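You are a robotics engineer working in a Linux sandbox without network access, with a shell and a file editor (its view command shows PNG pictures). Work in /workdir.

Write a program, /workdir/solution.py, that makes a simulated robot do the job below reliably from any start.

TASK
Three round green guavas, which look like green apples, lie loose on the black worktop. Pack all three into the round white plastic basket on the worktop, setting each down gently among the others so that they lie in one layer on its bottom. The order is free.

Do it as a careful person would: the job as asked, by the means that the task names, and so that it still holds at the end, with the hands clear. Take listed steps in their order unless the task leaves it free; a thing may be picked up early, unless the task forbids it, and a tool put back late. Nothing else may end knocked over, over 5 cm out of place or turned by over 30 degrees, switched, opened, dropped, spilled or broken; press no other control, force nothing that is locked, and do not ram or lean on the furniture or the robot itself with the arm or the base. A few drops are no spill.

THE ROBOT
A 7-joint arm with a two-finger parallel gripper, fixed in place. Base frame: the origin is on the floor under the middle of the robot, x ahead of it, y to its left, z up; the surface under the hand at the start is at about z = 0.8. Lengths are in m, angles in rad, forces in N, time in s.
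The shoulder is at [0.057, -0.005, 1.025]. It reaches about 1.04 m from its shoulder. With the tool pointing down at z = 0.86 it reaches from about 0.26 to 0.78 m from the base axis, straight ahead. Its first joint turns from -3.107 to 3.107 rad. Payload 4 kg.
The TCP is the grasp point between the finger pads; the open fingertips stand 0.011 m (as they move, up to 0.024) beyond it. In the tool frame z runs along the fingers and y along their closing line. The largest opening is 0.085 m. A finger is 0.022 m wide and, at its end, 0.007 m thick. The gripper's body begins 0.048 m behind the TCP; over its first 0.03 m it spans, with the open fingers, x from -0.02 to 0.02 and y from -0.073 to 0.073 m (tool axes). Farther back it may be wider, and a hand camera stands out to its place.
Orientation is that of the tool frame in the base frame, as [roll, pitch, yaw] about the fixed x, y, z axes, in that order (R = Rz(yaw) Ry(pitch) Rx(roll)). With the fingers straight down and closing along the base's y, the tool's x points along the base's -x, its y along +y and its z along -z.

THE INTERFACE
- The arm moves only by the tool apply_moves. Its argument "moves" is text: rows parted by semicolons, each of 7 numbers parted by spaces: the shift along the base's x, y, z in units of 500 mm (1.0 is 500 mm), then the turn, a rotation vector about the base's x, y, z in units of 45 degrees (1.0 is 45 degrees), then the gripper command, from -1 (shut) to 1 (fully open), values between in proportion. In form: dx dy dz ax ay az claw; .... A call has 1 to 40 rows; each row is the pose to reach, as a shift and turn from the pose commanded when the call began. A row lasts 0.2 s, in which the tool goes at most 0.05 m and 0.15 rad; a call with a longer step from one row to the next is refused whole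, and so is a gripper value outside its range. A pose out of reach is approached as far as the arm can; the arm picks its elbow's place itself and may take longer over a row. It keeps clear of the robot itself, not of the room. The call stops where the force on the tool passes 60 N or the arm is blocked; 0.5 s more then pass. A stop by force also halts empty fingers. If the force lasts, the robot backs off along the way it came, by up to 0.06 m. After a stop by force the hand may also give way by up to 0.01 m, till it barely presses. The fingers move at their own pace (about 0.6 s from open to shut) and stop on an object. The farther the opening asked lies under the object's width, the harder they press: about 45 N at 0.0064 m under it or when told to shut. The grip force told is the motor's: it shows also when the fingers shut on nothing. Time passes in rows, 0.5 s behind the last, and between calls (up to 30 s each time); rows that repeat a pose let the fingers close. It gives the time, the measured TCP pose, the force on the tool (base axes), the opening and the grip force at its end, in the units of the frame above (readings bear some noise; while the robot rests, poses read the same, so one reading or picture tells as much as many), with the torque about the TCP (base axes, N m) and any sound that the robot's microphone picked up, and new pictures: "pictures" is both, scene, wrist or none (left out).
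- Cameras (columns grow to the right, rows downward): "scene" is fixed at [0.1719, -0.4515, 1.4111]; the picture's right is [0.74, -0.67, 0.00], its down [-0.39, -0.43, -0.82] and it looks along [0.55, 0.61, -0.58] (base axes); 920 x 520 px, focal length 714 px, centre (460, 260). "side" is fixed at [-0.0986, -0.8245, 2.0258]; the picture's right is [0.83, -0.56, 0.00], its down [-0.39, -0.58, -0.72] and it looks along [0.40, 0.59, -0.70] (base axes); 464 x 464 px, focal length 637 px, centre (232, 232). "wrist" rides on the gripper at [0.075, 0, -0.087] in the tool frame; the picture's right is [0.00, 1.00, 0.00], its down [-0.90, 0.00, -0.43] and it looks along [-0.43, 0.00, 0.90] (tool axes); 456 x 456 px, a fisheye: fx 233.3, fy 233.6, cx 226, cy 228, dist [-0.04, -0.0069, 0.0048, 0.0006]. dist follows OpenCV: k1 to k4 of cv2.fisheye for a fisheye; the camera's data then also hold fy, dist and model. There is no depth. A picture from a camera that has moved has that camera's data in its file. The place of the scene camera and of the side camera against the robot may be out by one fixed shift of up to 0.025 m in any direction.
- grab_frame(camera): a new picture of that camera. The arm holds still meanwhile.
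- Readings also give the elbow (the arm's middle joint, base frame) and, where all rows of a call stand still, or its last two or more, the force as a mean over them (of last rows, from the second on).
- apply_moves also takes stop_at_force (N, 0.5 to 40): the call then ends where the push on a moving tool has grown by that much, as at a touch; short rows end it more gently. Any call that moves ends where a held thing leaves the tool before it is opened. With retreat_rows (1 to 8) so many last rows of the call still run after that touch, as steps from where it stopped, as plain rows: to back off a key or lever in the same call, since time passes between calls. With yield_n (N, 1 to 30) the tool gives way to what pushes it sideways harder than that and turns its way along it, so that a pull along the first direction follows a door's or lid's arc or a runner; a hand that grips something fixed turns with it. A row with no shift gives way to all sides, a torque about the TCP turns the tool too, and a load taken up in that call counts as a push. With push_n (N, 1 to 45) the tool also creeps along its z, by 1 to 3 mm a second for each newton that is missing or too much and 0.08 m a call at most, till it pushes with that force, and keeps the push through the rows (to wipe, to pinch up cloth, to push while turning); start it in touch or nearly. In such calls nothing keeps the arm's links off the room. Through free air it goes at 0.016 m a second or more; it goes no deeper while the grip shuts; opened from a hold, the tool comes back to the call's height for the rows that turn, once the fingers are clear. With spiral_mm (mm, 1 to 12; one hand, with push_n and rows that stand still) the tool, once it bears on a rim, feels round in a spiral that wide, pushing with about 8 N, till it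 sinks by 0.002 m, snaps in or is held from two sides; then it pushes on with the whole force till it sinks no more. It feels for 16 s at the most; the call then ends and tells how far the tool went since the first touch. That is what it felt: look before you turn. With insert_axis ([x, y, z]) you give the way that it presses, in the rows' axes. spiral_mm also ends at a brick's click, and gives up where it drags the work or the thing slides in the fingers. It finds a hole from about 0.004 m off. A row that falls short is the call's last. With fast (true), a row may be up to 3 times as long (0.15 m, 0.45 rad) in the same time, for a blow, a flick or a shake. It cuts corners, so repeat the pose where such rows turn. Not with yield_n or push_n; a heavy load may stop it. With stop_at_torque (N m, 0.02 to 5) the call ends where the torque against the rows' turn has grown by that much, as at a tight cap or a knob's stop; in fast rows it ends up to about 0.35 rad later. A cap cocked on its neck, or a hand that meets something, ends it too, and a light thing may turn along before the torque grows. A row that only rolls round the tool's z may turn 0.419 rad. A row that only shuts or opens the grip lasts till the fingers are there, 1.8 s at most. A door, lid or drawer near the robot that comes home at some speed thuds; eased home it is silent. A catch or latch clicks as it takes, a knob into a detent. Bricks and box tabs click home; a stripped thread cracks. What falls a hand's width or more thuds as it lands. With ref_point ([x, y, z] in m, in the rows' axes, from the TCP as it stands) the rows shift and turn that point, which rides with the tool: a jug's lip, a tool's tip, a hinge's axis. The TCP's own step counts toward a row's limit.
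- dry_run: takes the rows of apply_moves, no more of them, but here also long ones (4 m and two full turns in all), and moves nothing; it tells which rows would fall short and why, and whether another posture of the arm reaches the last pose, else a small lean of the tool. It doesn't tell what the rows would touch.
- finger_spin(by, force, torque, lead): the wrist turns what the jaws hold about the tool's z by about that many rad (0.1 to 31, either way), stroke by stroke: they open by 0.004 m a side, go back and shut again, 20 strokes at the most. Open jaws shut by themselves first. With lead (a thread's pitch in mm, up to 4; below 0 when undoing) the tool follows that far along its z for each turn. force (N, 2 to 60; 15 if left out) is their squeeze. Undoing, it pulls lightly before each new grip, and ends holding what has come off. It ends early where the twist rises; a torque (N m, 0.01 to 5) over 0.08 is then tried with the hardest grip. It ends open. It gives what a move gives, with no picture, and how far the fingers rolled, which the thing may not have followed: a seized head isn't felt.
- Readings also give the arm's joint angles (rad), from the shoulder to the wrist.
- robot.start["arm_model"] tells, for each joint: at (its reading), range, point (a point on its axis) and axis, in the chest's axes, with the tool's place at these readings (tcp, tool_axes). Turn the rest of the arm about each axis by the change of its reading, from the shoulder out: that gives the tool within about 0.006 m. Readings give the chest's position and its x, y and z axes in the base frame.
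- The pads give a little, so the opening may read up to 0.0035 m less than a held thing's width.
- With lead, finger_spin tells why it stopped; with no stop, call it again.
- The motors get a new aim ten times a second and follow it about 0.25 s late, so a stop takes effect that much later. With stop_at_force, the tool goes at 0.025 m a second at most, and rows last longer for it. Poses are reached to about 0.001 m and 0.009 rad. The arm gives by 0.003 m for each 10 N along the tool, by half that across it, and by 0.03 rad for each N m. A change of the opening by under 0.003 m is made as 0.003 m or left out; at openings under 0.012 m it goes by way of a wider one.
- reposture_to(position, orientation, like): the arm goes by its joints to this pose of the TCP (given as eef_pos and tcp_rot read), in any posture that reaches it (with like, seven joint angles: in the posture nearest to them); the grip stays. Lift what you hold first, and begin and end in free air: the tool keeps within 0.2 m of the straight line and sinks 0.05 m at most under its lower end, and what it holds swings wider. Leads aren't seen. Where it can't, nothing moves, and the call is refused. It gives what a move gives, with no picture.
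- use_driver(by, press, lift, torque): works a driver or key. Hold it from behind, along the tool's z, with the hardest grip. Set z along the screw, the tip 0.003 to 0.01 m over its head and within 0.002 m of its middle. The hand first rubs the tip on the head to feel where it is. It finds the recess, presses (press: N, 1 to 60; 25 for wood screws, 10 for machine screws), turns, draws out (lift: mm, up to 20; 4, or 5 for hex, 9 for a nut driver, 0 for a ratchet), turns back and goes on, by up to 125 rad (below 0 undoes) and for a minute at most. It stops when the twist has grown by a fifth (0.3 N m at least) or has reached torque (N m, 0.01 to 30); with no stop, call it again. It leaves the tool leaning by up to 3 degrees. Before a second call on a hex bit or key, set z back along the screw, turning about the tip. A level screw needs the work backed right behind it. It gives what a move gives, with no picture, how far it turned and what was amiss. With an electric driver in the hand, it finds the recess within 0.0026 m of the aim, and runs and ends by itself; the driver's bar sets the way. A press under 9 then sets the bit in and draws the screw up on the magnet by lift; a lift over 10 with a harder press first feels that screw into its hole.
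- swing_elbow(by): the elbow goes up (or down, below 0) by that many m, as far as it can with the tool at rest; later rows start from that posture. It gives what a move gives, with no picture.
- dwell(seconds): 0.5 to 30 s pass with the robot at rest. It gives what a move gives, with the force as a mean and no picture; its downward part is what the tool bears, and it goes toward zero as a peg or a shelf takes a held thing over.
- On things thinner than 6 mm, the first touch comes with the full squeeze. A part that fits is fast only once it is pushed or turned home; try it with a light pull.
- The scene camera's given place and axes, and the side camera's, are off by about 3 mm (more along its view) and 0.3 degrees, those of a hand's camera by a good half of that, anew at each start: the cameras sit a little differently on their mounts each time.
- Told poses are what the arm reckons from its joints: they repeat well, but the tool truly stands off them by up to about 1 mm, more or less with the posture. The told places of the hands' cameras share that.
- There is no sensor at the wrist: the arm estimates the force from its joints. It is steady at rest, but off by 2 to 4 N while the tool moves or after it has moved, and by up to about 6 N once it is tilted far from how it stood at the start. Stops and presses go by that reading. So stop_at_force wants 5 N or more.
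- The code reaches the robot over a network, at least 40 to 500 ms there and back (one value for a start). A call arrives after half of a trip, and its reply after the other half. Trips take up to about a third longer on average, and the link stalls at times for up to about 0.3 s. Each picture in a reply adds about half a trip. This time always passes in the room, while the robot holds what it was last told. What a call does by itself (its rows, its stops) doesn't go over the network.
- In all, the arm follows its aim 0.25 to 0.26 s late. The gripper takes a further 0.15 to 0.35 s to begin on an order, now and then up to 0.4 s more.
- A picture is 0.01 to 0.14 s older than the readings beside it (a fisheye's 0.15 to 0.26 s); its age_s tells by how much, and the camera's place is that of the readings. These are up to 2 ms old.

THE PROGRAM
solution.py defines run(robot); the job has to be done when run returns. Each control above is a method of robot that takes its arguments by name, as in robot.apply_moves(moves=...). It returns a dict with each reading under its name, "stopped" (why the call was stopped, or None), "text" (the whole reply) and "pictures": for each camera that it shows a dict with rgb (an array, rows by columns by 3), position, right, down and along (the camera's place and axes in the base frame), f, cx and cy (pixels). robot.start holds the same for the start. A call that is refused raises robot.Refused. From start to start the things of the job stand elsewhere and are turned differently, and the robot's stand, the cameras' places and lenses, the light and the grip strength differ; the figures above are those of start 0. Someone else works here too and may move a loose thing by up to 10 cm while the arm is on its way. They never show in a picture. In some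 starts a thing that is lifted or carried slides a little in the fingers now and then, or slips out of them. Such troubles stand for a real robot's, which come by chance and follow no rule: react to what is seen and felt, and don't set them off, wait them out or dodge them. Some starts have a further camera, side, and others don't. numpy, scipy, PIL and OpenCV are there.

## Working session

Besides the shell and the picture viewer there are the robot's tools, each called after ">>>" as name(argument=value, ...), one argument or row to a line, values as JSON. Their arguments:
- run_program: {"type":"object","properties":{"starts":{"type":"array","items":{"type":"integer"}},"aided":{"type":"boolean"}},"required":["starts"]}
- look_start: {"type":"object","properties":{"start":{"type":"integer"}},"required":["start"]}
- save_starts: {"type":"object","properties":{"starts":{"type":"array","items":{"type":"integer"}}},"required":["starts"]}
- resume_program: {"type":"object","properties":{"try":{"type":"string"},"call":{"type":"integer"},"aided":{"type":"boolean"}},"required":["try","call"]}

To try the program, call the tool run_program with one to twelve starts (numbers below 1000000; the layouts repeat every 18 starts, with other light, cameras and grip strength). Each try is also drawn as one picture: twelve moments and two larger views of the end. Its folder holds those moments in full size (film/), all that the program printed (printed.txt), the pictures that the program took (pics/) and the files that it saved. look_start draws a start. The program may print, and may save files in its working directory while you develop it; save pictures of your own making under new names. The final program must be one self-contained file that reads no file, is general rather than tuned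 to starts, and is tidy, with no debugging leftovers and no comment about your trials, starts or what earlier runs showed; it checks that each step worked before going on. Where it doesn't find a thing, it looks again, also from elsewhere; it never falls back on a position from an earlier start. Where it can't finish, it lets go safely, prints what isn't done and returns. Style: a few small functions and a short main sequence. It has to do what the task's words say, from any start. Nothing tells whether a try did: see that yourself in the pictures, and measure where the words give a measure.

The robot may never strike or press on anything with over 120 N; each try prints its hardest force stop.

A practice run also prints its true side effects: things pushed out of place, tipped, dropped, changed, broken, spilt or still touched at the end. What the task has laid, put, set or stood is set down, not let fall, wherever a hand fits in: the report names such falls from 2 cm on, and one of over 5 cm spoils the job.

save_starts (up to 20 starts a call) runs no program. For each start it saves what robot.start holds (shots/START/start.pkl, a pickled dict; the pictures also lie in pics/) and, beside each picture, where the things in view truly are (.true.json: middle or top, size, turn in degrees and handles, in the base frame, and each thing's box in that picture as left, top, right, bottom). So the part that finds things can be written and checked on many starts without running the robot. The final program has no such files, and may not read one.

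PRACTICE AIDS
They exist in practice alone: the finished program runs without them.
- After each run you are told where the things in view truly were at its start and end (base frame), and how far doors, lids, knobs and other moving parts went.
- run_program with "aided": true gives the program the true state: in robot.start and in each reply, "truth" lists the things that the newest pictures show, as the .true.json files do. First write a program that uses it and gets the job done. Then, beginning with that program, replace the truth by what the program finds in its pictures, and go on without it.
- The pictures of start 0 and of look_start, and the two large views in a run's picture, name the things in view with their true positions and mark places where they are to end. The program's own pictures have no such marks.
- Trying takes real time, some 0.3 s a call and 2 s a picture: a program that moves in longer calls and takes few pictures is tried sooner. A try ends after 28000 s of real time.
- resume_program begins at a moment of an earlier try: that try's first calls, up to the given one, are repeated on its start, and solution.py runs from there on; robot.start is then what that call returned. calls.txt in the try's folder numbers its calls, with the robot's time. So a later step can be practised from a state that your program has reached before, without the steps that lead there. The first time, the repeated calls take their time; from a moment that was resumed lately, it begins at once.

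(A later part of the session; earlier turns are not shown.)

```bash
cd /workdir && for s in 0 3 7 21 22 23; do echo "== $s"; grep -hE 'slot|INSIDE' runs/013_start$s/dbg.txt | sed 's/array//g; s/, -0.024 *//g' | sed -E 's/(\.[0-9]{4})[0-9]+/\1/g' | cut -c1-150; done; sed -n '/slot/,/INSIDE/p' runs/013_start3/dbg.txt | cut -c1-130 | head -60
```

```text
== 0
INSIDE []
  slot [ 0.021   0.0454 -0.02  ] tilt 0.4600 spin -59.9999 room 0.0121 []
INSIDE [([ 0.0408,  0.0483])]
  slot [ 0.017 -0.047 -0.02 ] tilt 0.4200 spin 59.9999 room 0.0129 [([ 0.0404,  0.0479])]
INSIDE [([ 0.0415,  0.0504]), ([ 0.0145, -0.0186])]
  slot [-0.0335  0.0372 -0.02  ] tilt 0.3 spin -29.9999 room 0.0114 [([ 0.0413,  0.0504]), ([ 0.0129, -0.0188])]
INSIDE [([ 0.015 , -0.0197]), ([ 0.0417,  0.0508]), ([-0.0265,  0.0433])]
== 3
INSIDE []
  slot [ 0.0202  0.0457 -0.02  ] tilt 0.3 spin 65.0 room 0.0134 []
INSIDE [([ 0.0256,  0.0392])]
  slot [ 0.024  -0.0439 -0.02  ] tilt 0.3 spin -70.0 room 0.0124 [([ 0.023 ,  0.0378])]
INSIDE [([ 0.0263,  0.0388]), ([ 0.0273, -0.0551])]
  slot [-0.0497 -0.0052 -0.02  ] tilt 0.3 spin 0.0 room 0.0121 [([ 0.0211,  0.0377]), ([ 0.0197, -0.0562])]
INSIDE [([ 0.0275, -0.0661]), ([ 0.0276,  0.0403]), ([-0.0334, -0.0067])]
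  slot [ 0.0457 -0.0203 -0.02  ] tilt 0.3 spin -35.0 room 0.0055 [([ 0.0227,  0.0454]), ([-0.025 5])]
INSIDE [([ 0.0256,  0.042 ]), ([ 0.0578, -0.0354]), ([-0.0243, -0.0341])]
  slot [ 0.0405 -0.0294 -0.02  ] tilt 0.3 spin -40.0 room 0.0052 [([ 0.0206,  0.0395]), ([-0.0334, -0.0355])]
INSIDE [([ 0.025 ,  0.0427]), ([ 0.0446, -0.0323]), ([-0.0361, -0.0374])]
== 7
INSIDE []
  slot [ 0.0227  0.0445 -0.02  ] tilt 0.3 spin 65.0 room 0.0135 []
INSIDE [([ 0.0332,  0.0464])]
  slot [ 0.0196 -0.046  -0.02  ] tilt 0.3 spin -75.0 room 0.0136 [([ 0.035 ,  0.0466])]
INSIDE [([ 0.0274, -0.04  ]), ([ 0.0332,  0.0461])]
  slot [-0.0489  0.0104 -0.02  ] tilt 0.3 spin -5.0 room 0.0136 [([ 0.0276, -0.0391]), ([ 0.0354,  0.0466])]
INSIDE [([ 0.028 , -0.0393]), ([ 0.0335,  0.0484]), ([-0.039 ,  0.0128])]
== 21
INSIDE []
  slot [ 0.0291 -0.0406 -0.02  ] tilt 0.3 spin -65.0 room 0.0134 []
INSIDE [([ 0.0395, -0.0231])]
  slot [ 0.0005  0.05   -0.02  ] tilt 0.3 spin -65.0 room 0.0130 [([ 0.039, -0.023])]
INSIDE [([ 0.014 ,  0.0438]), ([ 0.0401, -0.0231])]
  slot [-0.0476 -0.0155 -0.02  ] tilt 0.3 spin 0.0 room 0.0123 [([ 0.0178,  0.0437]), ([ 0.0391, -0.0232])]
INSIDE [([ 0.0186,  0.0516]), ([ 0.0388, -0.0228]), ([-0.0314, -0.0135])]
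== 22
INSIDE []
  slot [ 0.0226  0.0446 -0.02  ] tilt 0.3 spin 65.0 room 0.0135 []
INSIDE [([ 0.0256,  0.0315])]
  slot [ 0.0167 -0.0471 -0.02  ] tilt 0.3 spin 70.0 room 0.0121 [([ 0.0272,  0.0319])]
INSIDE [([ 0.0275, -0.049 ]), ([ 0.0256,  0.0313])]
  slot [-0.0497 -0.0052 -0.02  ] tilt 0.3 spin 0.0 room 0.0163 [([ 0.0264, -0.0487]), ([ 0.0271,  0.0315])]
INSIDE [([ 0.0278, -0.0487]), ([ 0.026 ,  0.0311]), ([-0.0422, -0.0052])]
== 23
INSIDE []
  slot [ 0.0293 -0.0405 -0.02  ] tilt 0.3 spin -65.0 room 0.0134 []
INSIDE [([ 0.0329, -0.0363])]
  slot [ 0.0133  0.0482 -0.02  ] tilt 0.3 spin 70.0 room 0.0120 [([ 0.0352, -0.0357])]
INSIDE [([ 0.0339, -0.0352]), ([-0.0042,  0.0374])]
  slot [-0.0405 -0.0294 -0.02  ] tilt 0.3 spin 25.0 room 0.0090 [([ 0.0343, -0.0351]), ([-0.0067,  0.0369])]
INSIDE [([ 0.0339, -0.035 ]), ([-0.0016,  0.0443])]
  slot [ 0.0202  0.0457 -0.02  ] tilt 0.3 spin 65.0 room 0.01347747398874272 []
    57.9 [0.7936, 0.1229, 0.9251] [0.6, -1.2, -3.2] 0.0604 13.0  []
  basket [0.7669 0.0722 0.86  ] 0.43333333333333335
    59.4 [0.794, 0.1227, 0.8832] [-0.1, -1.8, -1.3] 0.0604 13.5  []
    62.8 [0.7944, 0.1229, 0.842] [-0.2, -0.5, -1.1] 0.0604 13.1 stopped in row 14: the force on the tool changed by as much  []
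ask 0.085
    64.4 [0.7944, 0.1229, 0.842] [-0.2, -0.7, -1.1] 0.0848 0.0  []
    66.2 [0.7791, 0.1203, 0.8896] [0.3, -2.9, -0.7] 0.0848 0.2  []
    67.6 [0.7791, 0.1203, 0.9253] [-0.5, -1.7, -0.4] 0.0848 0.1  []
    71.3 [0.704, 0.0697, 0.9545] [-0.4, -1.3, -0.1] 0.0848 0.1  []
  basket [0.7667 0.0748 0.86  ] 0.48333333333333334
INSIDE [array([ 0.0256,  0.0392, -0.024 ])]
  slot [ 0.024  -0.0439 -0.02  ] tilt 0.3 spin -70.0 room 0.012465363580394247 [array([ 0.023 ,  0.0378, -0.024 ])]
    115.3 [0.7959, 0.0326, 0.9244] [0.4, -1.8, -2.4] 0.0653 12.1  []
  basket [0.7688 0.0682 0.86  ] 0.36666666666666664
    116.9 [0.7957, 0.0322, 0.8833] [-0.3, -0.5, -1.3] 0.0653 12.8  []
    120.2 [0.7957, 0.0321, 0.8429] [-0.2, -1.8, -1.2] 0.0648 11.8 stopped in row 14: the force on the tool changed by as much  []
ask 0.085
    121.8 [0.7958, 0.032, 0.8432] [-1.3, -1.7, -0.4] 0.0852 0.0  []
    123.4 [0.7813, 0.0325, 0.8911] [-0.5, -1.5, -0.4] 0.0852 0.0  []
    124.8 [0.7811, 0.0328, 0.925] [0.2, -1.5, -1.6] 0.0852 0.0  []
    128.8 [0.7027, 0.0687, 0.9553] [-0.3, -2.1, -1.4] 0.0852 0.1  []
  basket [0.7667 0.0749 0.86  ] 0.48333333333333334
INSIDE [array([ 0.0263,  0.0388, -0.024 ]), array([ 0.0273, -0.0551, -0.024 ])]
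  slot [-0.0497 -0.0052 -0.02  ] tilt 0.3 spin 0.0 room 0.012177155939957156 [array([ 0.0211,  0.0377, -0.024 ]), array([ 0.0197, 
    167.5 [0.7248, 0.072, 0.9254] [0.8, -1.4, -2.8] 0.0653 13.6  []
  basket [0.7735 0.0671 0.86  ] 0.48333333333333334
    169.1 [0.7247, 0.0724, 0.8832] [1.4, -2.1, -2.1] 0.0653 13.3  []
    172.2 [0.725, 0.0723, 0.8447] [-0.3, -2.1, -1.1] 0.0653 13.5 stopped in row 13: the force on the tool changed by as much  []
ask 0.085
    174.0 [0.725, 0.0723, 0.8447] [-0.3, -2.4, 0.5] 0.0852 0.1  []
    175.6 [0.7102, 0.0705, 0.8928] [0.5, -1.2, 0.2] 0.0852 0.1  []
    177.0 [0.7098, 0.0701, 0.9251] [0.1, -0.9, -0.3] 0.0852 0.1  []
    178.4 [0.705, 0.0695, 0.955] [-0.8, -1.3, -0.2] 0.0852 0.1  []
  basket [0.7666 0.0748 0.86  ] 0.48333333333333334
INSIDE [array([ 0.0275, -0.0661, -0.024 ]), array([ 0.0276,  0.0403, -0.024 ]), array([-0.0334, -0.0067, -0.024 ])]
  slot [ 0.0457 -0.0203 -0.02  ] tilt 0.3 spin -35.0 room 0.005523803038082718 [array([ 0.0227,  0.0454, -0.024 ]), array([-0.025 
    219.8 [0.8195, 0.0487, 0.925] [-0.1, -1.1, -2.3] 0.0624 12.8  []
  basket [0.7703 0.0702 0.86  ] 0.5
    221.4 [0.8195, 0.0494, 0.8823] [0.2, -1.3, -2.4] 0.0624 12.4  []
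    224.6 [0.8191, 0.049, 0.8419] [-0.1, -2.3, -0.8] 0.0624 12.5 stopped in row 13: the force on the tool changed by as much  []
ask 0.085
    226.2 [0.8192, 0.0491, 0.8419] [0.3, -1.9, 0.4] 0.0852 0.0  []
    227.8 [0.8042, 0.0482, 0.89] [0.8, -1.4, -1.6] 0.0852 0.0  []
    229.2 [0.8044, 0.0485, 0.925] [1.0, -1.6, -0.8] 0.0852 0.1  []
    231.8 [0.7043, 0.0613, 0.9552] [1.1, -0.5, 0.1] 0.0852 0.1  []
  basket [0.7664 0.0754 0.86  ] 0.4666666666666667
INSIDE [array([ 0.0256,  0.042 , -0.024 ]), array([ 0.0578, -0.0354, -0.024 ]), array([-0.0243, -0.0341, -0.024 ])]
  slot [ 0.0405 -0.0294 -0.02  ] tilt 0.3 spin -40.0 room 0.005247055985536042 [array([ 0.0206,  0.0395, -0.024 ]), array([-0.0334
    262.7 [0.8153, 0.0475, 0.924] [0.2, -1.1, -2.0] 0.0632 7.2  []
  basket [0.7726 0.0699 0.86  ] 0.48333333333333334
    264.3 [0.8145, 0.0483, 0.8833] [0.9, -1.4, -2.4] 0.0627 9.1  []
    267.8 [0.8149, 0.0475, 0.8373] [0.1, -2.3, -2.4] 0.0627 9.0 stopped in row 15: the force on the tool changed by as much  []
ask 0.085
    269.8 [0.815, 0.0475, 0.8372] [0.1, -1.8, -1.4] 0.0852 0.0  []
    271.4 [0.7998, 0.0467, 0.8848] [-0.4, -2.2, -2.0] 0.0852 0.0  []
    272.8 [0.7999, 0.0473, 0.9253] [0.8, -1.1, 0.1] 0.0852 0.0  []
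    275.6 [0.7052, 0.0689, 0.9546] [0.8, -0.8, -0.7] 0.0852 0.0  []
  basket [0.7667 0.0746 0.86  ] 0.4666666666666667
INSIDE [array([ 0.025 ,  0.0427, -0.024 ]), array([ 0.0446, -0.0323, -0.024 ]), array([-0.0361, -0.0374, -0.024 ])]
```

View /workdir/runs/013_start3/film.png

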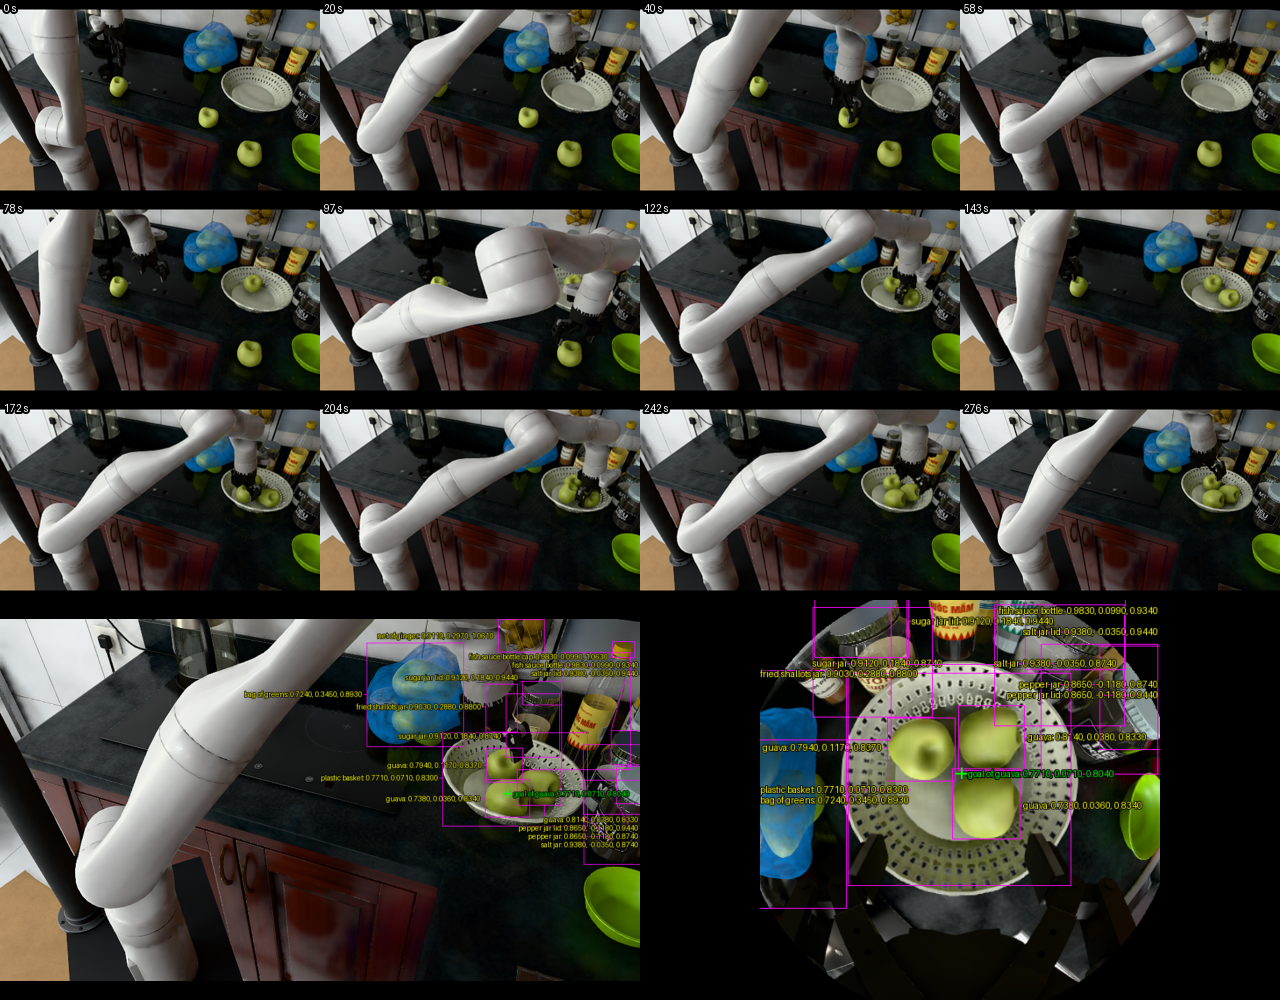

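```bash
cd /workdir && cat v2.py && diff v2.py solution.py && ls runs | tail -20
```

```text
"""Pack three guavas into the white basket, side by side on its bottom.

The hand works with its camera on the far side, so that it can lean outward to
reach the basket while the camera stays high and looks straight down.
"""
import cv2
import numpy as np
from scipy.ndimage import gaussian_filter, map_coordinates, median_filter
from scipy.spatial.transform import Rotation

# The things (m).
GUAVA_COUNT = 3
WORKTOP_Z = 0.80
GUAVA_R, GUAVA_Z = 0.038, WORKTOP_Z + 0.036
RIM_R, RIM_Z = 0.135, WORKTOP_Z + 0.06
FLOOR_R, FLOOR_Z = 0.085, WORKTOP_Z + 0.004
PACKED_R = 0.066  # a guava this near the basket's axis lies on its bottom

# The robot (m, rad).
SHOULDER = np.array([0.06, 0.0, 1.025])
HAND_LENGTH = 0.31
WRIST_REACH = 0.70
HOME = np.array([0.38, -0.06, 0.94])
HOME_JOINTS = [-0.98, 0.35, -1.0, 2.03, 0.36, 0.95, -0.2]  # elbow out to the right
LOOKOUTS = [((0.52, -0.04, 0.97), 0.45), ((0.39, 0.21, 0.94), 0.3), ((0.45, -0.22, 0.95), 0.3)]
GRASP_Z = WORKTOP_Z + 0.034
TRAVEL_Z = WORKTOP_Z + 0.125
OPEN = 0.085
GIVE = 0.011  # asked this far under its width, the jaws hold a guava without bruising it
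FIRM, TOUCH = 11.0, 1.5  # grip forces (N) of a steady hold and of any hold
HAND_POINTS = np.array(  # outer points of the open hand and its camera, in tool axes
    [(sx * x, sy * y, z) for sx in (-1, 1) for sy in (-1, 1) for x, y, z in
     [(0.011, 0.05, 0.013), (0.011, 0.052, -0.008), (0.012, 0.056, -0.027),
      (0.02, 0.073, -0.045), (0.02, 0.04, -0.045), (0.02, 0.0, -0.048), (0.04, 0.0, -0.09)]]
    + [(0.09, y, -0.07) for y in (-0.02, 0.02)])

UP = np.array([0.0, 0.0, 1.0])
ANGLES = np.linspace(0, 2 * np.pi, 60, endpoint=False)
COMPASS = np.column_stack([np.cos(ANGLES), np.sin(ANGLES)])
SPINS = np.radians(np.arange(-90, 91, 5))


class GiveUp(Exception):
    """The job can't be taken further."""


def flat_distance(a, b):
    return np.linalg.norm((np.asarray(a) - b)[..., :2], axis=-1)


def at_height(point, z):
    return np.array([point[0], point[1], z])


def bearing(start, end):
    """The level unit vector from start toward end."""
    return at_height(end - start, 0) / max(flat_distance(end, start), 1e-9)


# ---------------------------------------------------------------- seeing

def sample(cam, image, points):
    """Values of a one-channel image where the camera sees these points; 0 outside it."""
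    axes = np.array([cam["right"], cam["down"], cam["along"]])
    x, y, z = np.moveaxis((points - cam["position"]) @ axes.T, -1, 0)
    if "dist" in cam:
        off_axis = np.hypot(x, y) + 1e-9
        angle = np.arctan2(off_axis, z)
        scale = angle * np.polyval([*cam["dist"][::-1], 1], angle ** 2) / off_axis
    else:
        scale = 1 / np.maximum(z, 1e-6)
    rows = cam["cy"] + cam.get("fy", cam["f"]) * scale * y
    columns = cam["cx"] + cam["f"] * scale * x
    return map_coordinates(image, [rows, columns], order=1)


def worktop_grid(z, step):
    """Points at height z all over the area in front of the robot."""
    x, y = np.meshgrid(np.arange(0.15, 1.05, step), np.arange(-0.6, 0.6, step))
    return np.column_stack([x.ravel(), y.ravel(), np.full(x.size, z)])


def spokes_facing(cam, centres):
    """Unit spokes round each centre, in the plane that faces the camera."""
    sight = centres - cam["position"]
    across = np.cross(sight, cam["right"])
    frame = np.stack([across, np.cross(sight, across)], axis=-2)
    return COMPASS @ (frame / np.linalg.norm(frame, axis=-1, keepdims=True))


def fit_circle(lengths, radius, tolerance):
    """Fit a circle of about this radius to spoke lengths: its offset and the spokes on it."""
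    steps = np.linspace(-0.012, 0.012, 13)
    offsets = np.stack(np.meshgrid(steps, steps), axis=-1).reshape(-1, 2)
    misses = np.abs(lengths - radius - offsets @ COMPASS.T)
    best = np.minimum(misses, tolerance).sum(axis=1).argmin()
    good = misses[best] < tolerance
    if good.sum() < 3:
        return offsets[best], good
    return np.linalg.lstsq(COMPASS[good], lengths[good] - radius, rcond=None)[0], good


def guava_mask(cam):
    """1 where the picture has the pale yellow-green of a guava."""
    smooth = cv2.GaussianBlur(cam["rgb"].astype(np.float32) / 255, (0, 0), 0.8)
    hue, saturation, value = cv2.split(cv2.cvtColor(smooth, cv2.COLOR_RGB2HSV))
    green = (hue > 48) & (hue < 86) & (saturation > 0.27) & (saturation * value > 0.1)
    vivid = (saturation > 0.9) & (hue > 76)
    mask = (green & ~vivid).astype(np.float32)
    return cv2.morphologyEx(mask, cv2.MORPH_CLOSE, np.ones((3, 3)))


def centre_guava(cam, mask, centre):
    """The centre of the round green patch about this rough centre, or None if there is none."""
    radii = np.arange(0.02, 0.055, 0.0005)
    for _ in range(3):
        spokes = spokes_facing(cam, centre)
        inside = sample(cam, mask, centre + radii[:, None, None] * spokes) > 0.5
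        lengths = radii[0] + 0.0005 * np.cumprod(inside, axis=0).sum(axis=0)
        offset, good = fit_circle(lengths, GUAVA_R, 0.005)
        sight = centre + offset @ spokes[[0, len(spokes) // 4]] - cam["position"]
        centre = cam["position"] + sight * (GUAVA_Z - cam["position"][2]) / sight[2]
    return centre if good.mean() > 0.5 else None


def trace_outline(cam, centre):
    """Points round the edge of the guava at this centre, where brightness or yellowness falls."""
    radii = np.arange(0.026, 0.05, 0.0004)
    colours = cam["rgb"].astype(np.float32)
    bright = colours[..., :2].mean(axis=2)
    for _ in range(2):
        spokes = spokes_facing(cam, centre)
        points = centre + radii[:, None, None] * spokes
        slopes = [gaussian_filter(sample(cam, image, points), (2, 0.5), order=(1, 0), mode=("nearest", "wrap"))
                  for image in (bright, bright - colours[..., 2])]
        lengths = median_filter(radii[np.minimum(*slopes).argmin(axis=0)], 5, mode="wrap")
        outline = centre + lengths[:, None] * spokes
        centre = 2 * outline.mean(axis=0) - centre
    return outline


def find_guavas(cam):
    """All guavas that lie on the worktop or on the basket's bottom in this picture."""
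    mask = guava_mask(cam)
    centres = worktop_grid(GUAVA_Z, 0.005)
    centres = centres[sample(cam, mask, centres) > 0.5]
    spokes = spokes_facing(cam, centres)
    core, inner, outer = (sample(cam, mask, centres[:, None] + share * GUAVA_R * spokes)
                          for share in (0.4, 0.8, 1.2))
    scores = (inner * (1 - outer)).mean(axis=1) * (core.mean(axis=1) > 0.8)
    guavas = []
    while scores.size and scores.max() > 0.45:
        centre = centres[scores.argmax()]
        scores[flat_distance(centres, centre) < 1.5 * GUAVA_R] = 0
        centre = centre_guava(cam, mask, centre)
        if centre is not None:
            guavas.append(centre)
    return guavas


def find_basket(cam):
    """The middle of the basket's rim, a white disc on the dark worktop, or None."""
    white = cv2.morphologyEx(cam["rgb"].min(axis=2), cv2.MORPH_CLOSE, np.ones((7, 7)))
    white = np.log1p(white.astype(np.float32) / 20)
    spokes = COMPASS @ np.eye(2, 3)
    centres = worktop_grid(RIM_Z, 0.01)
    inner, outer = (sample(cam, white, centres[:, None] + (RIM_R + step) * spokes[::2])
                    for step in (-0.012, 0.012))
    centre = centres[np.clip(inner - outer, -0.5, 0.7).sum(axis=1).argmax()]
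    radii = np.arange(RIM_R - 0.02, RIM_R + 0.02, 0.001)
    for _ in range(3):
        profile = sample(cam, white, centre + radii[:, None, None] * spokes)
        fall = profile[:-4] - profile[4:]
        lengths = np.where(fall.max(axis=0) > 0.25, radii[fall.argmax(axis=0) + 2], 0)
        offset, good = fit_circle(lengths, RIM_R, 0.004)
        centre = centre + [*offset, 0]
    print("  basket", centre, good.mean())  # DBG
    return centre if good.mean() > 0.33 else None


# ---------------------------------------------------------------- planning

def hand_rotation(point, tilt=0.0, spin=0.0):
    """Fingers down, leaning away from the robot by tilt and rolled by spin."""
    out = bearing(SHOULDER, point)
    turn = Rotation.from_euler("ZYZ", [np.arctan2(out[1], out[0]), -tilt, spin])
    return turn * Rotation.from_euler("x", np.pi)


def tilt_to_reach(point, least=0.0):
    """The smallest lean with which the hand reaches over this point."""
    for tilt in np.arange(least, 0.7, 0.02):
        wrist = at_height(point, TRAVEL_Z) - hand_rotation(point, tilt).apply([0, 0, HAND_LENGTH])
        if np.linalg.norm(wrist - SHOULDER) < WRIST_REACH:
            return tilt
    raise GiveUp(f"{np.round(point, 2)} is out of reach")


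def hand_clearance(point, rotation, guavas, basket):
    """The room between the open hand and the things, coming straight down or along its fingers."""
    backs = np.linspace(0, 0.06, 5)[:, None]
    path = point + np.vstack([backs * UP, backs * rotation.apply([0, 0, -1])])
    points = (path[:, None] + rotation.apply(HAND_POINTS)).reshape(-1, 3)
    section = np.column_stack([flat_distance(points, basket), points[:, 2]])
    wall = np.linspace((FLOOR_R, FLOOR_Z), (RIM_R, RIM_Z), 20)
    gaps = [np.linalg.norm(section[:, None] - wall, axis=-1).min() - 0.003]
    gaps += [np.linalg.norm(points - g, axis=1).min() - GUAVA_R for g in guavas]
    return min(gaps)


def extent(sightings, direction):
    """How far the guava reaches in a direction, judged from the view most nearly over that edge."""
    reaches = [((outline @ direction).max(), eye @ direction) for eye, outline in sightings]
    return min(reaches, key=lambda pair: abs(pair[0] - pair[1]))[0]


def plan_grasp(sightings, others, basket):
    """The hand's pose that takes the guava across its narrow side, and the guava's width there."""
    point = at_height(np.mean([outline for _, outline in sightings], axis=(0, 1)), GRASP_Z)
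    tilt = tilt_to_reach(point)
    grasps = []
    for spin in SPINS:
        rotation = hand_rotation(point, tilt, spin)
        closing = bearing(np.zeros(3), rotation.apply([0, 1, 0]))
        low, high = -extent(sightings, -closing), extent(sightings, closing)
        middle = point + closing * ((low + high) / 2 - point @ closing)
        crowding = max(0, 0.01 - hand_clearance(middle, rotation, others, basket))
        grasps.append((high - low + crowding + 0.0003 * abs(spin), middle, rotation, high - low))
    print("  widths", np.round([g[3] * 1000 for g in grasps[:-1:2]], 1).tolist())  # DBG
    return min(grasps, key=lambda grasp: grasp[0])[1:]


def plan_slot(basket, packed):
    """Where and how to set the next guava down: far side first, leaving room for the rest."""
    out = bearing(SHOULDER, basket)
    ring = at_height(basket, GUAVA_Z + 0.004) + 0.05 * COMPASS @ np.eye(2, 3)
    if len(packed) >= 2:
        room = np.min([flat_distance(ring, g) for g in packed], axis=0)
        slot = ring[room.argmax()]
    else:
        taken = bearing(basket, packed[0]) if packed else -out
        thirds = Rotation.from_euler("z", [[120], [-120]], degrees=True).apply(taken)
        slot = at_height(basket, GUAVA_Z + 0.004) + 0.05 * thirds[(thirds @ out).argmax()]
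    tilt = tilt_to_reach(slot, least=0.3)

    def cost(spin):
        room = hand_clearance(slot, hand_rotation(slot, tilt, spin), packed, basket)
        return 0.002 * abs(spin) - min(room, 0.012)

    spin = min(SPINS, key=cost)
    print("  slot", slot - basket, "tilt", tilt, "spin", np.degrees(spin), "room", hand_clearance(slot, hand_rotation(slot, tilt, spin), packed, basket), [g - basket for g in packed])  # DBG
    return slot, hand_rotation(slot, tilt, spin)


# ---------------------------------------------------------------- moving

class Arm:
    """The robot, with its latest readings and the grip that it was last told."""

    def __init__(self, robot):
        self.robot, self.state, self.opening = robot, robot.start, OPEN

    @property
    def position(self):
        return np.array(self.state["eef_pos"])

    @property
    def rotation(self):
        return Rotation.from_euler("xyz", self.state["tcp_rot"])

    def holds_guava(self):
        return self.opening < OPEN and self.state["grasp_force"] > TOUCH

    def run_rows(self, shares, shift, turn, **options):
        claw = 2 * self.opening / OPEN - 1
        rows = [[*(share * shift / 0.5), *(share * turn / (np.pi / 4)), claw] for share in shares]
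        moves = "; ".join(" ".join(f"{value:.5f}" for value in row) for row in rows)
        self.state = self.robot.apply_moves(moves=moves, **options)
        s = self.state; print("   ", s["time"], s["eef_pos"], s["wrist_force"], s["width"], s["grasp_force"], (s["stopped"] or "")[:60], [l for l in s["text"].split("\n") if "sound" in l or "heard" in l])  # DBG
        return not self.state["stopped"]

    def move(self, position, rotation=None):
        """Go smoothly along a straight line; False if the move was stopped."""
        shift = position - self.position
        turn = np.zeros(3) if rotation is None else (rotation * self.rotation.inv()).as_rotvec()
        count = int(max(np.linalg.norm(shift) / 0.022, np.linalg.norm(turn) / 0.09)) + 2
        shares = (1 - np.cos(np.linspace(0, np.pi, min(count, 39) + 1)[1:])) / 2
        return self.run_rows([*shares, 1], shift, turn)

    def feel_to(self, position, force):
        """Go slowly until there or until something pushes back; False if stopped."""
        shift = position - self.position
        count = min(int(np.linalg.norm(shift) / 0.004) + 1, 40)
        return self.run_rows(np.arange(1, count + 1) / count, shift, np.zeros(3), stop_at_force=force)

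    def set_opening(self, opening):
        print("ask", opening)  # DBG
        self.opening = opening
        self.run_rows([0, 0, 0], np.zeros(3), np.zeros(3))

    def look(self, camera="wrist"):
        cam = self.robot.grab_frame(camera=camera)["pictures"][camera]
        LOG.append((self.state, cam))  # DBG
        return cam

    def travel(self, position, rotation):
        """Move through free air, where a stop means that something is in the way."""
        if not self.move(position, rotation) and not self.move(position, rotation):
            raise GiveUp(f"the arm was stopped: {self.state['stopped']}")

    def withdraw(self):
        """Draw the open fingers back along their length, then rise over the things."""
        self.move(self.position + self.rotation.apply([0, 0, -0.05]))
        self.move(at_height(self.position, max(self.position[2], TRAVEL_Z)))


# ---------------------------------------------------------------- the steps

def get_ready(arm):
    """Duck under whatever hangs overhead, draw in, and turn the camera to the far side."""
    arm.travel(at_height(arm.position, HOME[2]), None)
    swing = hand_rotation(HOME) * hand_rotation(arm.position).inv()
    arm.travel(HOME, swing * arm.rotation)
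    arm.state = arm.robot.reposture_to(
        position=HOME.tolist(), orientation=hand_rotation(HOME).as_euler("xyz").tolist(),
        like=HOME_JOINTS)


def views(arm):
    """Pictures of the worktop from one place after another."""
    for position, tilt in LOOKOUTS:
        position = np.array(position)
        arm.travel(position, hand_rotation(position, tilt))
        yield arm.look()
    yield arm.look("scene")


def look_into(arm, basket):
    """From over the basket's near side: where it is now and the guavas in view, or None."""
    for _ in range(4):
        back = 0.13 if arm.holds_guava() else 0.07
        position = at_height(basket, TRAVEL_Z + 0.03) - back * bearing(SHOULDER, basket)
        arm.travel(position, hand_rotation(position, tilt_to_reach(position, least=0.45)))
        cam = arm.look()
        expected, basket = basket, find_basket(cam)
        if basket is None:
            return None
        if flat_distance(basket, expected) < 0.03:
            return basket, [g for g in find_guavas(cam) if flat_distance(g, basket) < RIM_R]
    return None


def inspect_basket(arm, basket):
    """The basket's place and the guavas in it; searches if it isn't where it was last seen."""
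    found = None if basket is None else look_into(arm, basket)
    pictures = views(arm)
    while not found:
        cam = next(pictures, None)
        if cam is None:
            raise GiveUp("the basket wasn't found")
        basket = find_basket(cam)
        found = None if basket is None else look_into(arm, basket)
    return found


def next_guava(arm, basket, wanted):
    """The place of the loose guava nearest to the basket."""
    places = []
    for cam in views(arm):
        places += [g for g in find_guavas(cam) if flat_distance(g, basket) > RIM_R
                   and all(flat_distance(g, known) > 0.06 for known in places)]
        if len(places) >= wanted:
            break
    print("  loose", places)  # DBG
    if not places:
        raise GiveUp("no further guava was found")
    return min(places, key=lambda place: flat_distance(place, basket))


def sight_guava(cam, place):
    """The guava nearest to this place in the picture (or None), and the other ones."""
    guavas = sorted(find_guavas(cam), key=lambda guava: flat_distance(guava, place))
    if not guavas or flat_distance(guavas[0], place) > 0.13:
        return None, guavas
    return guavas[0], guavas[1:]


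def survey(arm, cam, place):
    """The guava's outline from viewpoints round its edge; None if it was moved meanwhile."""
    over = at_height(arm.position + place - cam["position"], arm.position[2])
    rotation, sightings = arm.rotation, []
    for direction in COMPASS[::10]:
        arm.travel(over + [*(GUAVA_R * direction), 0], rotation)
        cam = arm.look()
        centre, _ = sight_guava(cam, place)
        if centre is None or flat_distance(centre, place) > 0.01:
            return None
        sightings.append((np.array(cam["position"]), trace_outline(cam, centre)))
    return sightings


def line_up(arm, place, basket):
    """Bring the open hand over the guava, following it if it moves; the grasp point and width."""
    for _ in range(5):
        position = at_height(place, TRAVEL_Z) - 0.06 * bearing(SHOULDER, place)
        arm.travel(position, hand_rotation(position, tilt_to_reach(place)))
        cam, expected = arm.look(), place
        place, others = sight_guava(cam, expected)
        if place is None:
            return None
        sightings = flat_distance(place, expected) < 0.04 and survey(arm, cam, place)
        if not sightings:
            continue
        point, rotation, width = plan_grasp(sightings, others, basket)
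        print("CYCLE", point, "w %.1f" % (width * 1000), "dir %d" % (np.degrees(np.arctan2(*rotation.apply([0, 1, 0])[1::-1])) % 180))  # DBG
        arm.travel(point + rotation.apply([0, 0, -0.065]), rotation)
        centre, _ = sight_guava(arm.look(), place)
        if centre is not None and flat_distance(centre, place) < 0.012:
            return point, width
    return None


def firm_up(arm):
    """Tighten a slack hold on a guava until it is steady."""
    for _ in range(2):
        if arm.holds_guava() and arm.state["grasp_force"] < FIRM:
            arm.set_opening(arm.opening - max(0.0032, (FIRM + 2 - arm.state["grasp_force"]) / 1600))


def pick(arm, place, basket):
    """Take the guava at this place and raise it a little; False if it isn't in the hand."""
    grasp = line_up(arm, place, basket)
    if grasp is None:
        return False
    point, width = grasp
    arm.feel_to(point, force=6)
    if arm.position[2] < point[2] + 0.004:
        arm.set_opening(width - GIVE)
        firm_up(arm)
        if arm.holds_guava():
            arm.move(arm.position + 0.012 * UP)
            firm_up(arm)
        if arm.holds_guava():
            return True
    arm.set_opening(OPEN)
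    arm.withdraw()
    return False


def carry(arm, basket):
    """Take the held guava to the basket, low over the worktop and rising to clear the rim."""
    distance = flat_distance(arm.position, basket)
    beside = basket + min(distance, RIM_R + 0.06) * bearing(basket, arm.position)
    arm.move(at_height(beside, TRAVEL_Z), hand_rotation(beside, tilt_to_reach(beside, least=0.2)))


def lower(arm, z):
    """Lower the held guava until it rests on something; True if that is at about height z."""
    arm.move(at_height(arm.position, z + 0.045))
    for force in (5, 7):
        if arm.holds_guava() and arm.position[2] > z + 0.012:
            arm.feel_to(at_height(arm.position, z - 0.012), force)
    return arm.position[2] < z + 0.018


def set_down(arm, basket):
    """Set the held guava on a free part of the basket's bottom; the basket's place."""
    for _ in range(4):
        if not arm.holds_guava():
            break
        basket, packed = inspect_basket(arm, basket)
        slot, rotation = plan_slot(basket, packed)
        arm.move(at_height(slot, TRAVEL_Z), rotation)
        now = find_basket(arm.look())
        if not arm.holds_guava():
            break
        if now is not None and flat_distance(now, basket) < 0.012:
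            if lower(arm, GRASP_Z + FLOOR_Z - WORKTOP_Z):
                break
            arm.move(at_height(arm.position, TRAVEL_Z))
    else:
        raise GiveUp("no free place was reached in the basket")
    arm.set_opening(OPEN)
    arm.withdraw()
    return basket


def pack(arm):
    """Go on until a picture shows all the guavas on the basket's bottom."""
    basket = None
    for _ in range(12):
        basket, inside = inspect_basket(arm, basket)
        astray = [g for g in inside if flat_distance(g, basket) > PACKED_R]
        print("INSIDE", [g - basket for g in inside])  # DBG
        if len(inside) >= GUAVA_COUNT and not astray:
            return
        place = astray[0] if astray else next_guava(arm, basket, GUAVA_COUNT - len(inside))
        if pick(arm, place, basket):
            carry(arm, basket)
            basket = set_down(arm, basket)
    raise GiveUp("too many attempts failed")


import builtins  # DBG
def print(*a): builtins.print(*a, file=DBG, flush=True)  # DBG
LOG = []  # DBG
def run(robot):
    np.set_printoptions(precision=4, suppress=True); global DBG; DBG = open("dbg.txt", "w")  # DBG
    arm = Arm(robot)
    try:
        get_ready(arm)
        pack(arm)
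        print("All three guavas lie on the basket's bottom.")
    except (GiveUp, robot.Refused) as reason:
        print(f"Not all guavas are packed: {reason}")
    import pickle; pickle.dump(LOG, open("log.pkl", "wb"))  # DBG
009_start3
009_start7
010_start0
010_start21
010_start22
010_start3
010_start7
011_start0
011_start21
011_start22
011_start23
011_start3
011_start7
012_start0
013_start0
013_start21
013_start22
013_start23
013_start3
013_start7
```

```bash
cd /workdir && cat runs/013_start23/dbg.txt | cut -c1-260 | tail -60; ls runs/013_start23/pics | tail -20
```

```text
    92.4 [0.3243, 0.1057, 0.9245] [-3.0, -0.6, 1.8] 0.0851 0.0  []
    94.0 [0.3609, 0.1061, 0.9243] [-1.4, -1.7, 1.3] 0.0851 0.0  []
  widths [74.2, 75.4, 75.3, 75.2, 74.6, 74.3, 75.5, 77.2, 78.1, 78.1, 77.6, 76.7, 76.4, 75.2, 74.8, 74.2, 73.6, 73.4]
CYCLE [0.4104 0.1711 0.834 ] w 73.2 dir 11
    98.3 [0.4108, 0.1707, 0.8996] [-2.3, -1.3, 1.4] 0.0851 0.0  []
    102.6 [0.41, 0.172, 0.834] [-1.1, 0.2, 2.0] 0.0851 0.0  []
ask 0.062196160035706674
    105.0 [0.4102, 0.1718, 0.8348] [-2.9, 1.3, 4.7] 0.0669 12.4  []
    106.2 [0.41, 0.1712, 0.8455] [-1.7, 0.5, -1.7] 0.0664 11.8  []
    110.9 [0.5816, 0.125, 0.9253] [-1.8, -0.4, 0.6] 0.0664 12.4  []
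    112.9 [0.6405, 0.0592, 0.9548] [-2.7, 0.3, -0.4] 0.0664 12.0  []
  basket [0.7698 0.0743 0.86  ] 0.65
  slot [ 0.0133  0.0482 -0.02  ] tilt 0.3 spin 70.0 room 0.012040339145776506 [array([ 0.0352, -0.0357, -0.024 ])]
    117.2 [0.7827, 0.123, 0.925] [-1.4, -0.1, -1.2] 0.0664 11.9  []
  basket [0.7655 0.071  0.86  ] 0.5333333333333333
    118.9 [0.7824, 0.1231, 0.8831] [0.2, 0.8, -0.2] 0.0664 11.6  []
    122.2 [0.7834, 0.123, 0.8405] [-2.0, -0.7, 0.5] 0.0664 11.9 stopped in row 13: the force on the tool changed by as much  []
ask 0.085
    123.9 [0.7834, 0.1232, 0.8408] [-2.3, -0.3, 1.9] 0.0851 0.8  []
    125.5 [0.7682, 0.1205, 0.8889] [-0.1, -0.1, 0.0] 0.0851 0.0  []
    126.9 [0.7683, 0.121, 0.9247] [-1.8, 0.4, 0.7] 0.0851 0.0  []
    131.0 [0.7001, 0.0668, 0.9548] [-0.6, -0.1, 1.7] 0.0851 0.0  []
  basket [0.7697 0.0738 0.86  ] 0.8333333333333334
INSIDE [array([ 0.0339, -0.0352, -0.024 ]), array([-0.0042,  0.0374, -0.024 ])]
    134.3 [0.5206, -0.0402, 0.9703] [-1.1, 0.3, 1.6] 0.0851 0.1  []
  loose [array([ 0.5182, -0.2037,  0.836 ])]
    137.2 [0.4626, -0.1793, 0.9244] [-0.2, 0.3, 0.9] 0.0851 0.1  []
    138.8 [0.4892, -0.1746, 0.9244] [-1.7, -0.7, -0.4] 0.0851 0.0  []
    140.5 [0.4693, -0.1423, 0.9247] [-0.1, -1.8, 0.8] 0.0851 0.1  []
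    142.1 [0.4321, -0.1423, 0.9243] [0.7, 0.4, 1.1] 0.0851 0.1  []
    143.8 [0.4125, -0.1753, 0.9246] [-0.1, -0.2, -0.1] 0.0851 0.1  []
    145.4 [0.4315, -0.2081, 0.9243] [0.0, 1.2, 2.2] 0.0851 0.1  []
    147.1 [0.4696, -0.2077, 0.9245] [-1.0, -0.3, 0.6] 0.0851 0.1  []
  widths [73.5, 72.9, 73.0, 73.9, 74.7, 75.1, 74.9, 73.3, 74.3, 76.5, 77.5, 77.8, 77.9, 77.0, 75.7, 75.4, 75.2, 74.6]
CYCLE [ 0.521  -0.2073  0.834 ] w 72.8 dir 170
    151.3 [0.521, -0.2072, 0.899] [-1.1, 0.2, 2.0] 0.0851 0.0  []
    155.6 [0.5214, -0.2074, 0.8338] [-1.2, -0.5, 2.6] 0.0851 0.0  []
ask 0.06181195602924973
    157.8 [0.5212, -0.2073, 0.8348] [-1.2, -0.2, 2.4] 0.066 11.5  []
    159.1 [0.5214, -0.2076, 0.8463] [-1.1, -0.1, -0.8] 0.066 11.2  []
    163.7 [0.6405, -0.0723, 0.9245] [-1.5, -1.6, -0.8] 0.066 10.9  []
    166.1 [0.6404, 0.061, 0.955] [0.1, -1.4, -1.0] 0.066 10.8  []
  basket [0.7698 0.0739 0.86  ] 0.7166666666666667
  slot [-0.0405 -0.0294 -0.02  ] tilt 0.3 spin 25.0 room 0.009088404247303047 [array([ 0.0343, -0.0351, -0.024 ]), array([-0.0067,  0.0369, -0.024 ])]
    168.4 [0.7291, 0.0442, 0.9248] [-0.2, -0.3, -1.0] 0.066 11.0  []
  basket [0.769  0.0735 0.86  ] 0.6833333333333333
    170.1 [0.7296, 0.0438, 0.8837] [-0.6, -1.1, 0.1] 0.066 11.1  []
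    173.4 [0.7288, 0.0439, 0.8423] [-0.5, 0.4, 0.5] 0.066 10.8 stopped in row 13: the force on the tool changed by as much  []
ask 0.085
    175.3 [0.7288, 0.0438, 0.8423] [-0.5, 0.4, 0.5] 0.0851 0.1  []
    176.9 [0.7142, 0.0428, 0.8901] [-0.6, -0.1, 0.9] 0.0851 0.1  []
    178.4 [0.7148, 0.0429, 0.9246] [-0.6, 0.3, 1.4] 0.0851 0.0  []
    180.4 [0.7002, 0.0667, 0.9552] [-1.3, -1.5, 1.3] 0.0851 0.1  []
  basket [0.7696 0.0738 0.86  ] 0.85
INSIDE [array([ 0.0339, -0.035 , -0.024 ]), array([-0.0016,  0.0443, -0.024 ])]
    183.7 [0.52, -0.0393, 0.9701] [-0.2, 1.4, 1.8] 0.0851 0.0  []
    187.5 [0.3896, 0.2088, 0.9402] [-0.7, 0.0, 1.5] 0.0851 0.0  []
    192.8 [0.4501, -0.2202, 0.9492] [-0.6, 0.9, 2.1] 0.0851 0.0  []
  loose []
Not all guavas are packed: no further guava was found
113_wrist.json
113_wrist.png
116_wrist.json
116_wrist.png
118_wrist.json
118_wrist.png
126_wrist.json
126_wrist.png
128_wrist.json
128_wrist.png
136_wrist.json
136_wrist.png
138_wrist.json
138_wrist.png
141_wrist.json
141_wrist.png
143_wrist.json
143_wrist.png
144_scene.json
144_scene.png
```

```bash
cd /workdir && cat mont.py; python -c "
import cv2
a=cv2.imread('runs/013_start23/pics/136_wrist.png');b=cv2.imread('runs/013_start23/pics/144_scene.png')
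import numpy as np
a=cv2.resize(a,(780,780));b=cv2.resize(b,(1380,780))
cv2.imwrite('t.png',np.hstack([a,b]))"
```

```text
import pickle,cv2,numpy as np,sys
def load(s): return pickle.load(open(f'shots/{s}/start.pkl','rb'))
def mont(ims,cols,name):
    h=max(i.shape[0] for i in ims); w=max(i.shape[1] for i in ims)
    rows=(len(ims)+cols-1)//cols
    M=np.zeros((rows*h,cols*w,3),np.uint8)
    for k,i in enumerate(ims):
        M[k//cols*h:k//cols*h+i.shape[0],k%cols*w:k%cols*w+i.shape[1]]=i
    cv2.imwrite(name,M[...,::-1])
if __name__=='__main__':
    for cam,cols,sc in(('scene',3,.66),('wrist',5,.85),('side',5,.85)):
        ims=[]
        for s in range(18):
            d=load(s)
            if cam in d['pictures']:
                im=cv2.resize(d['pictures'][cam]['rgb'],None,fx=sc,fy=sc,interpolation=cv2.INTER_AREA)
                cv2.putText(im,str(s),(5,20),0,.7,(255,255,0),2)
                ims.append(im)
        if cam=='scene':
            mont(ims[:9],cols,'m_scene_a.png');mont(ims[9:],cols,'m_scene_b.png')
        else: mont(ims,cols,f'm_{cam}.png')
```

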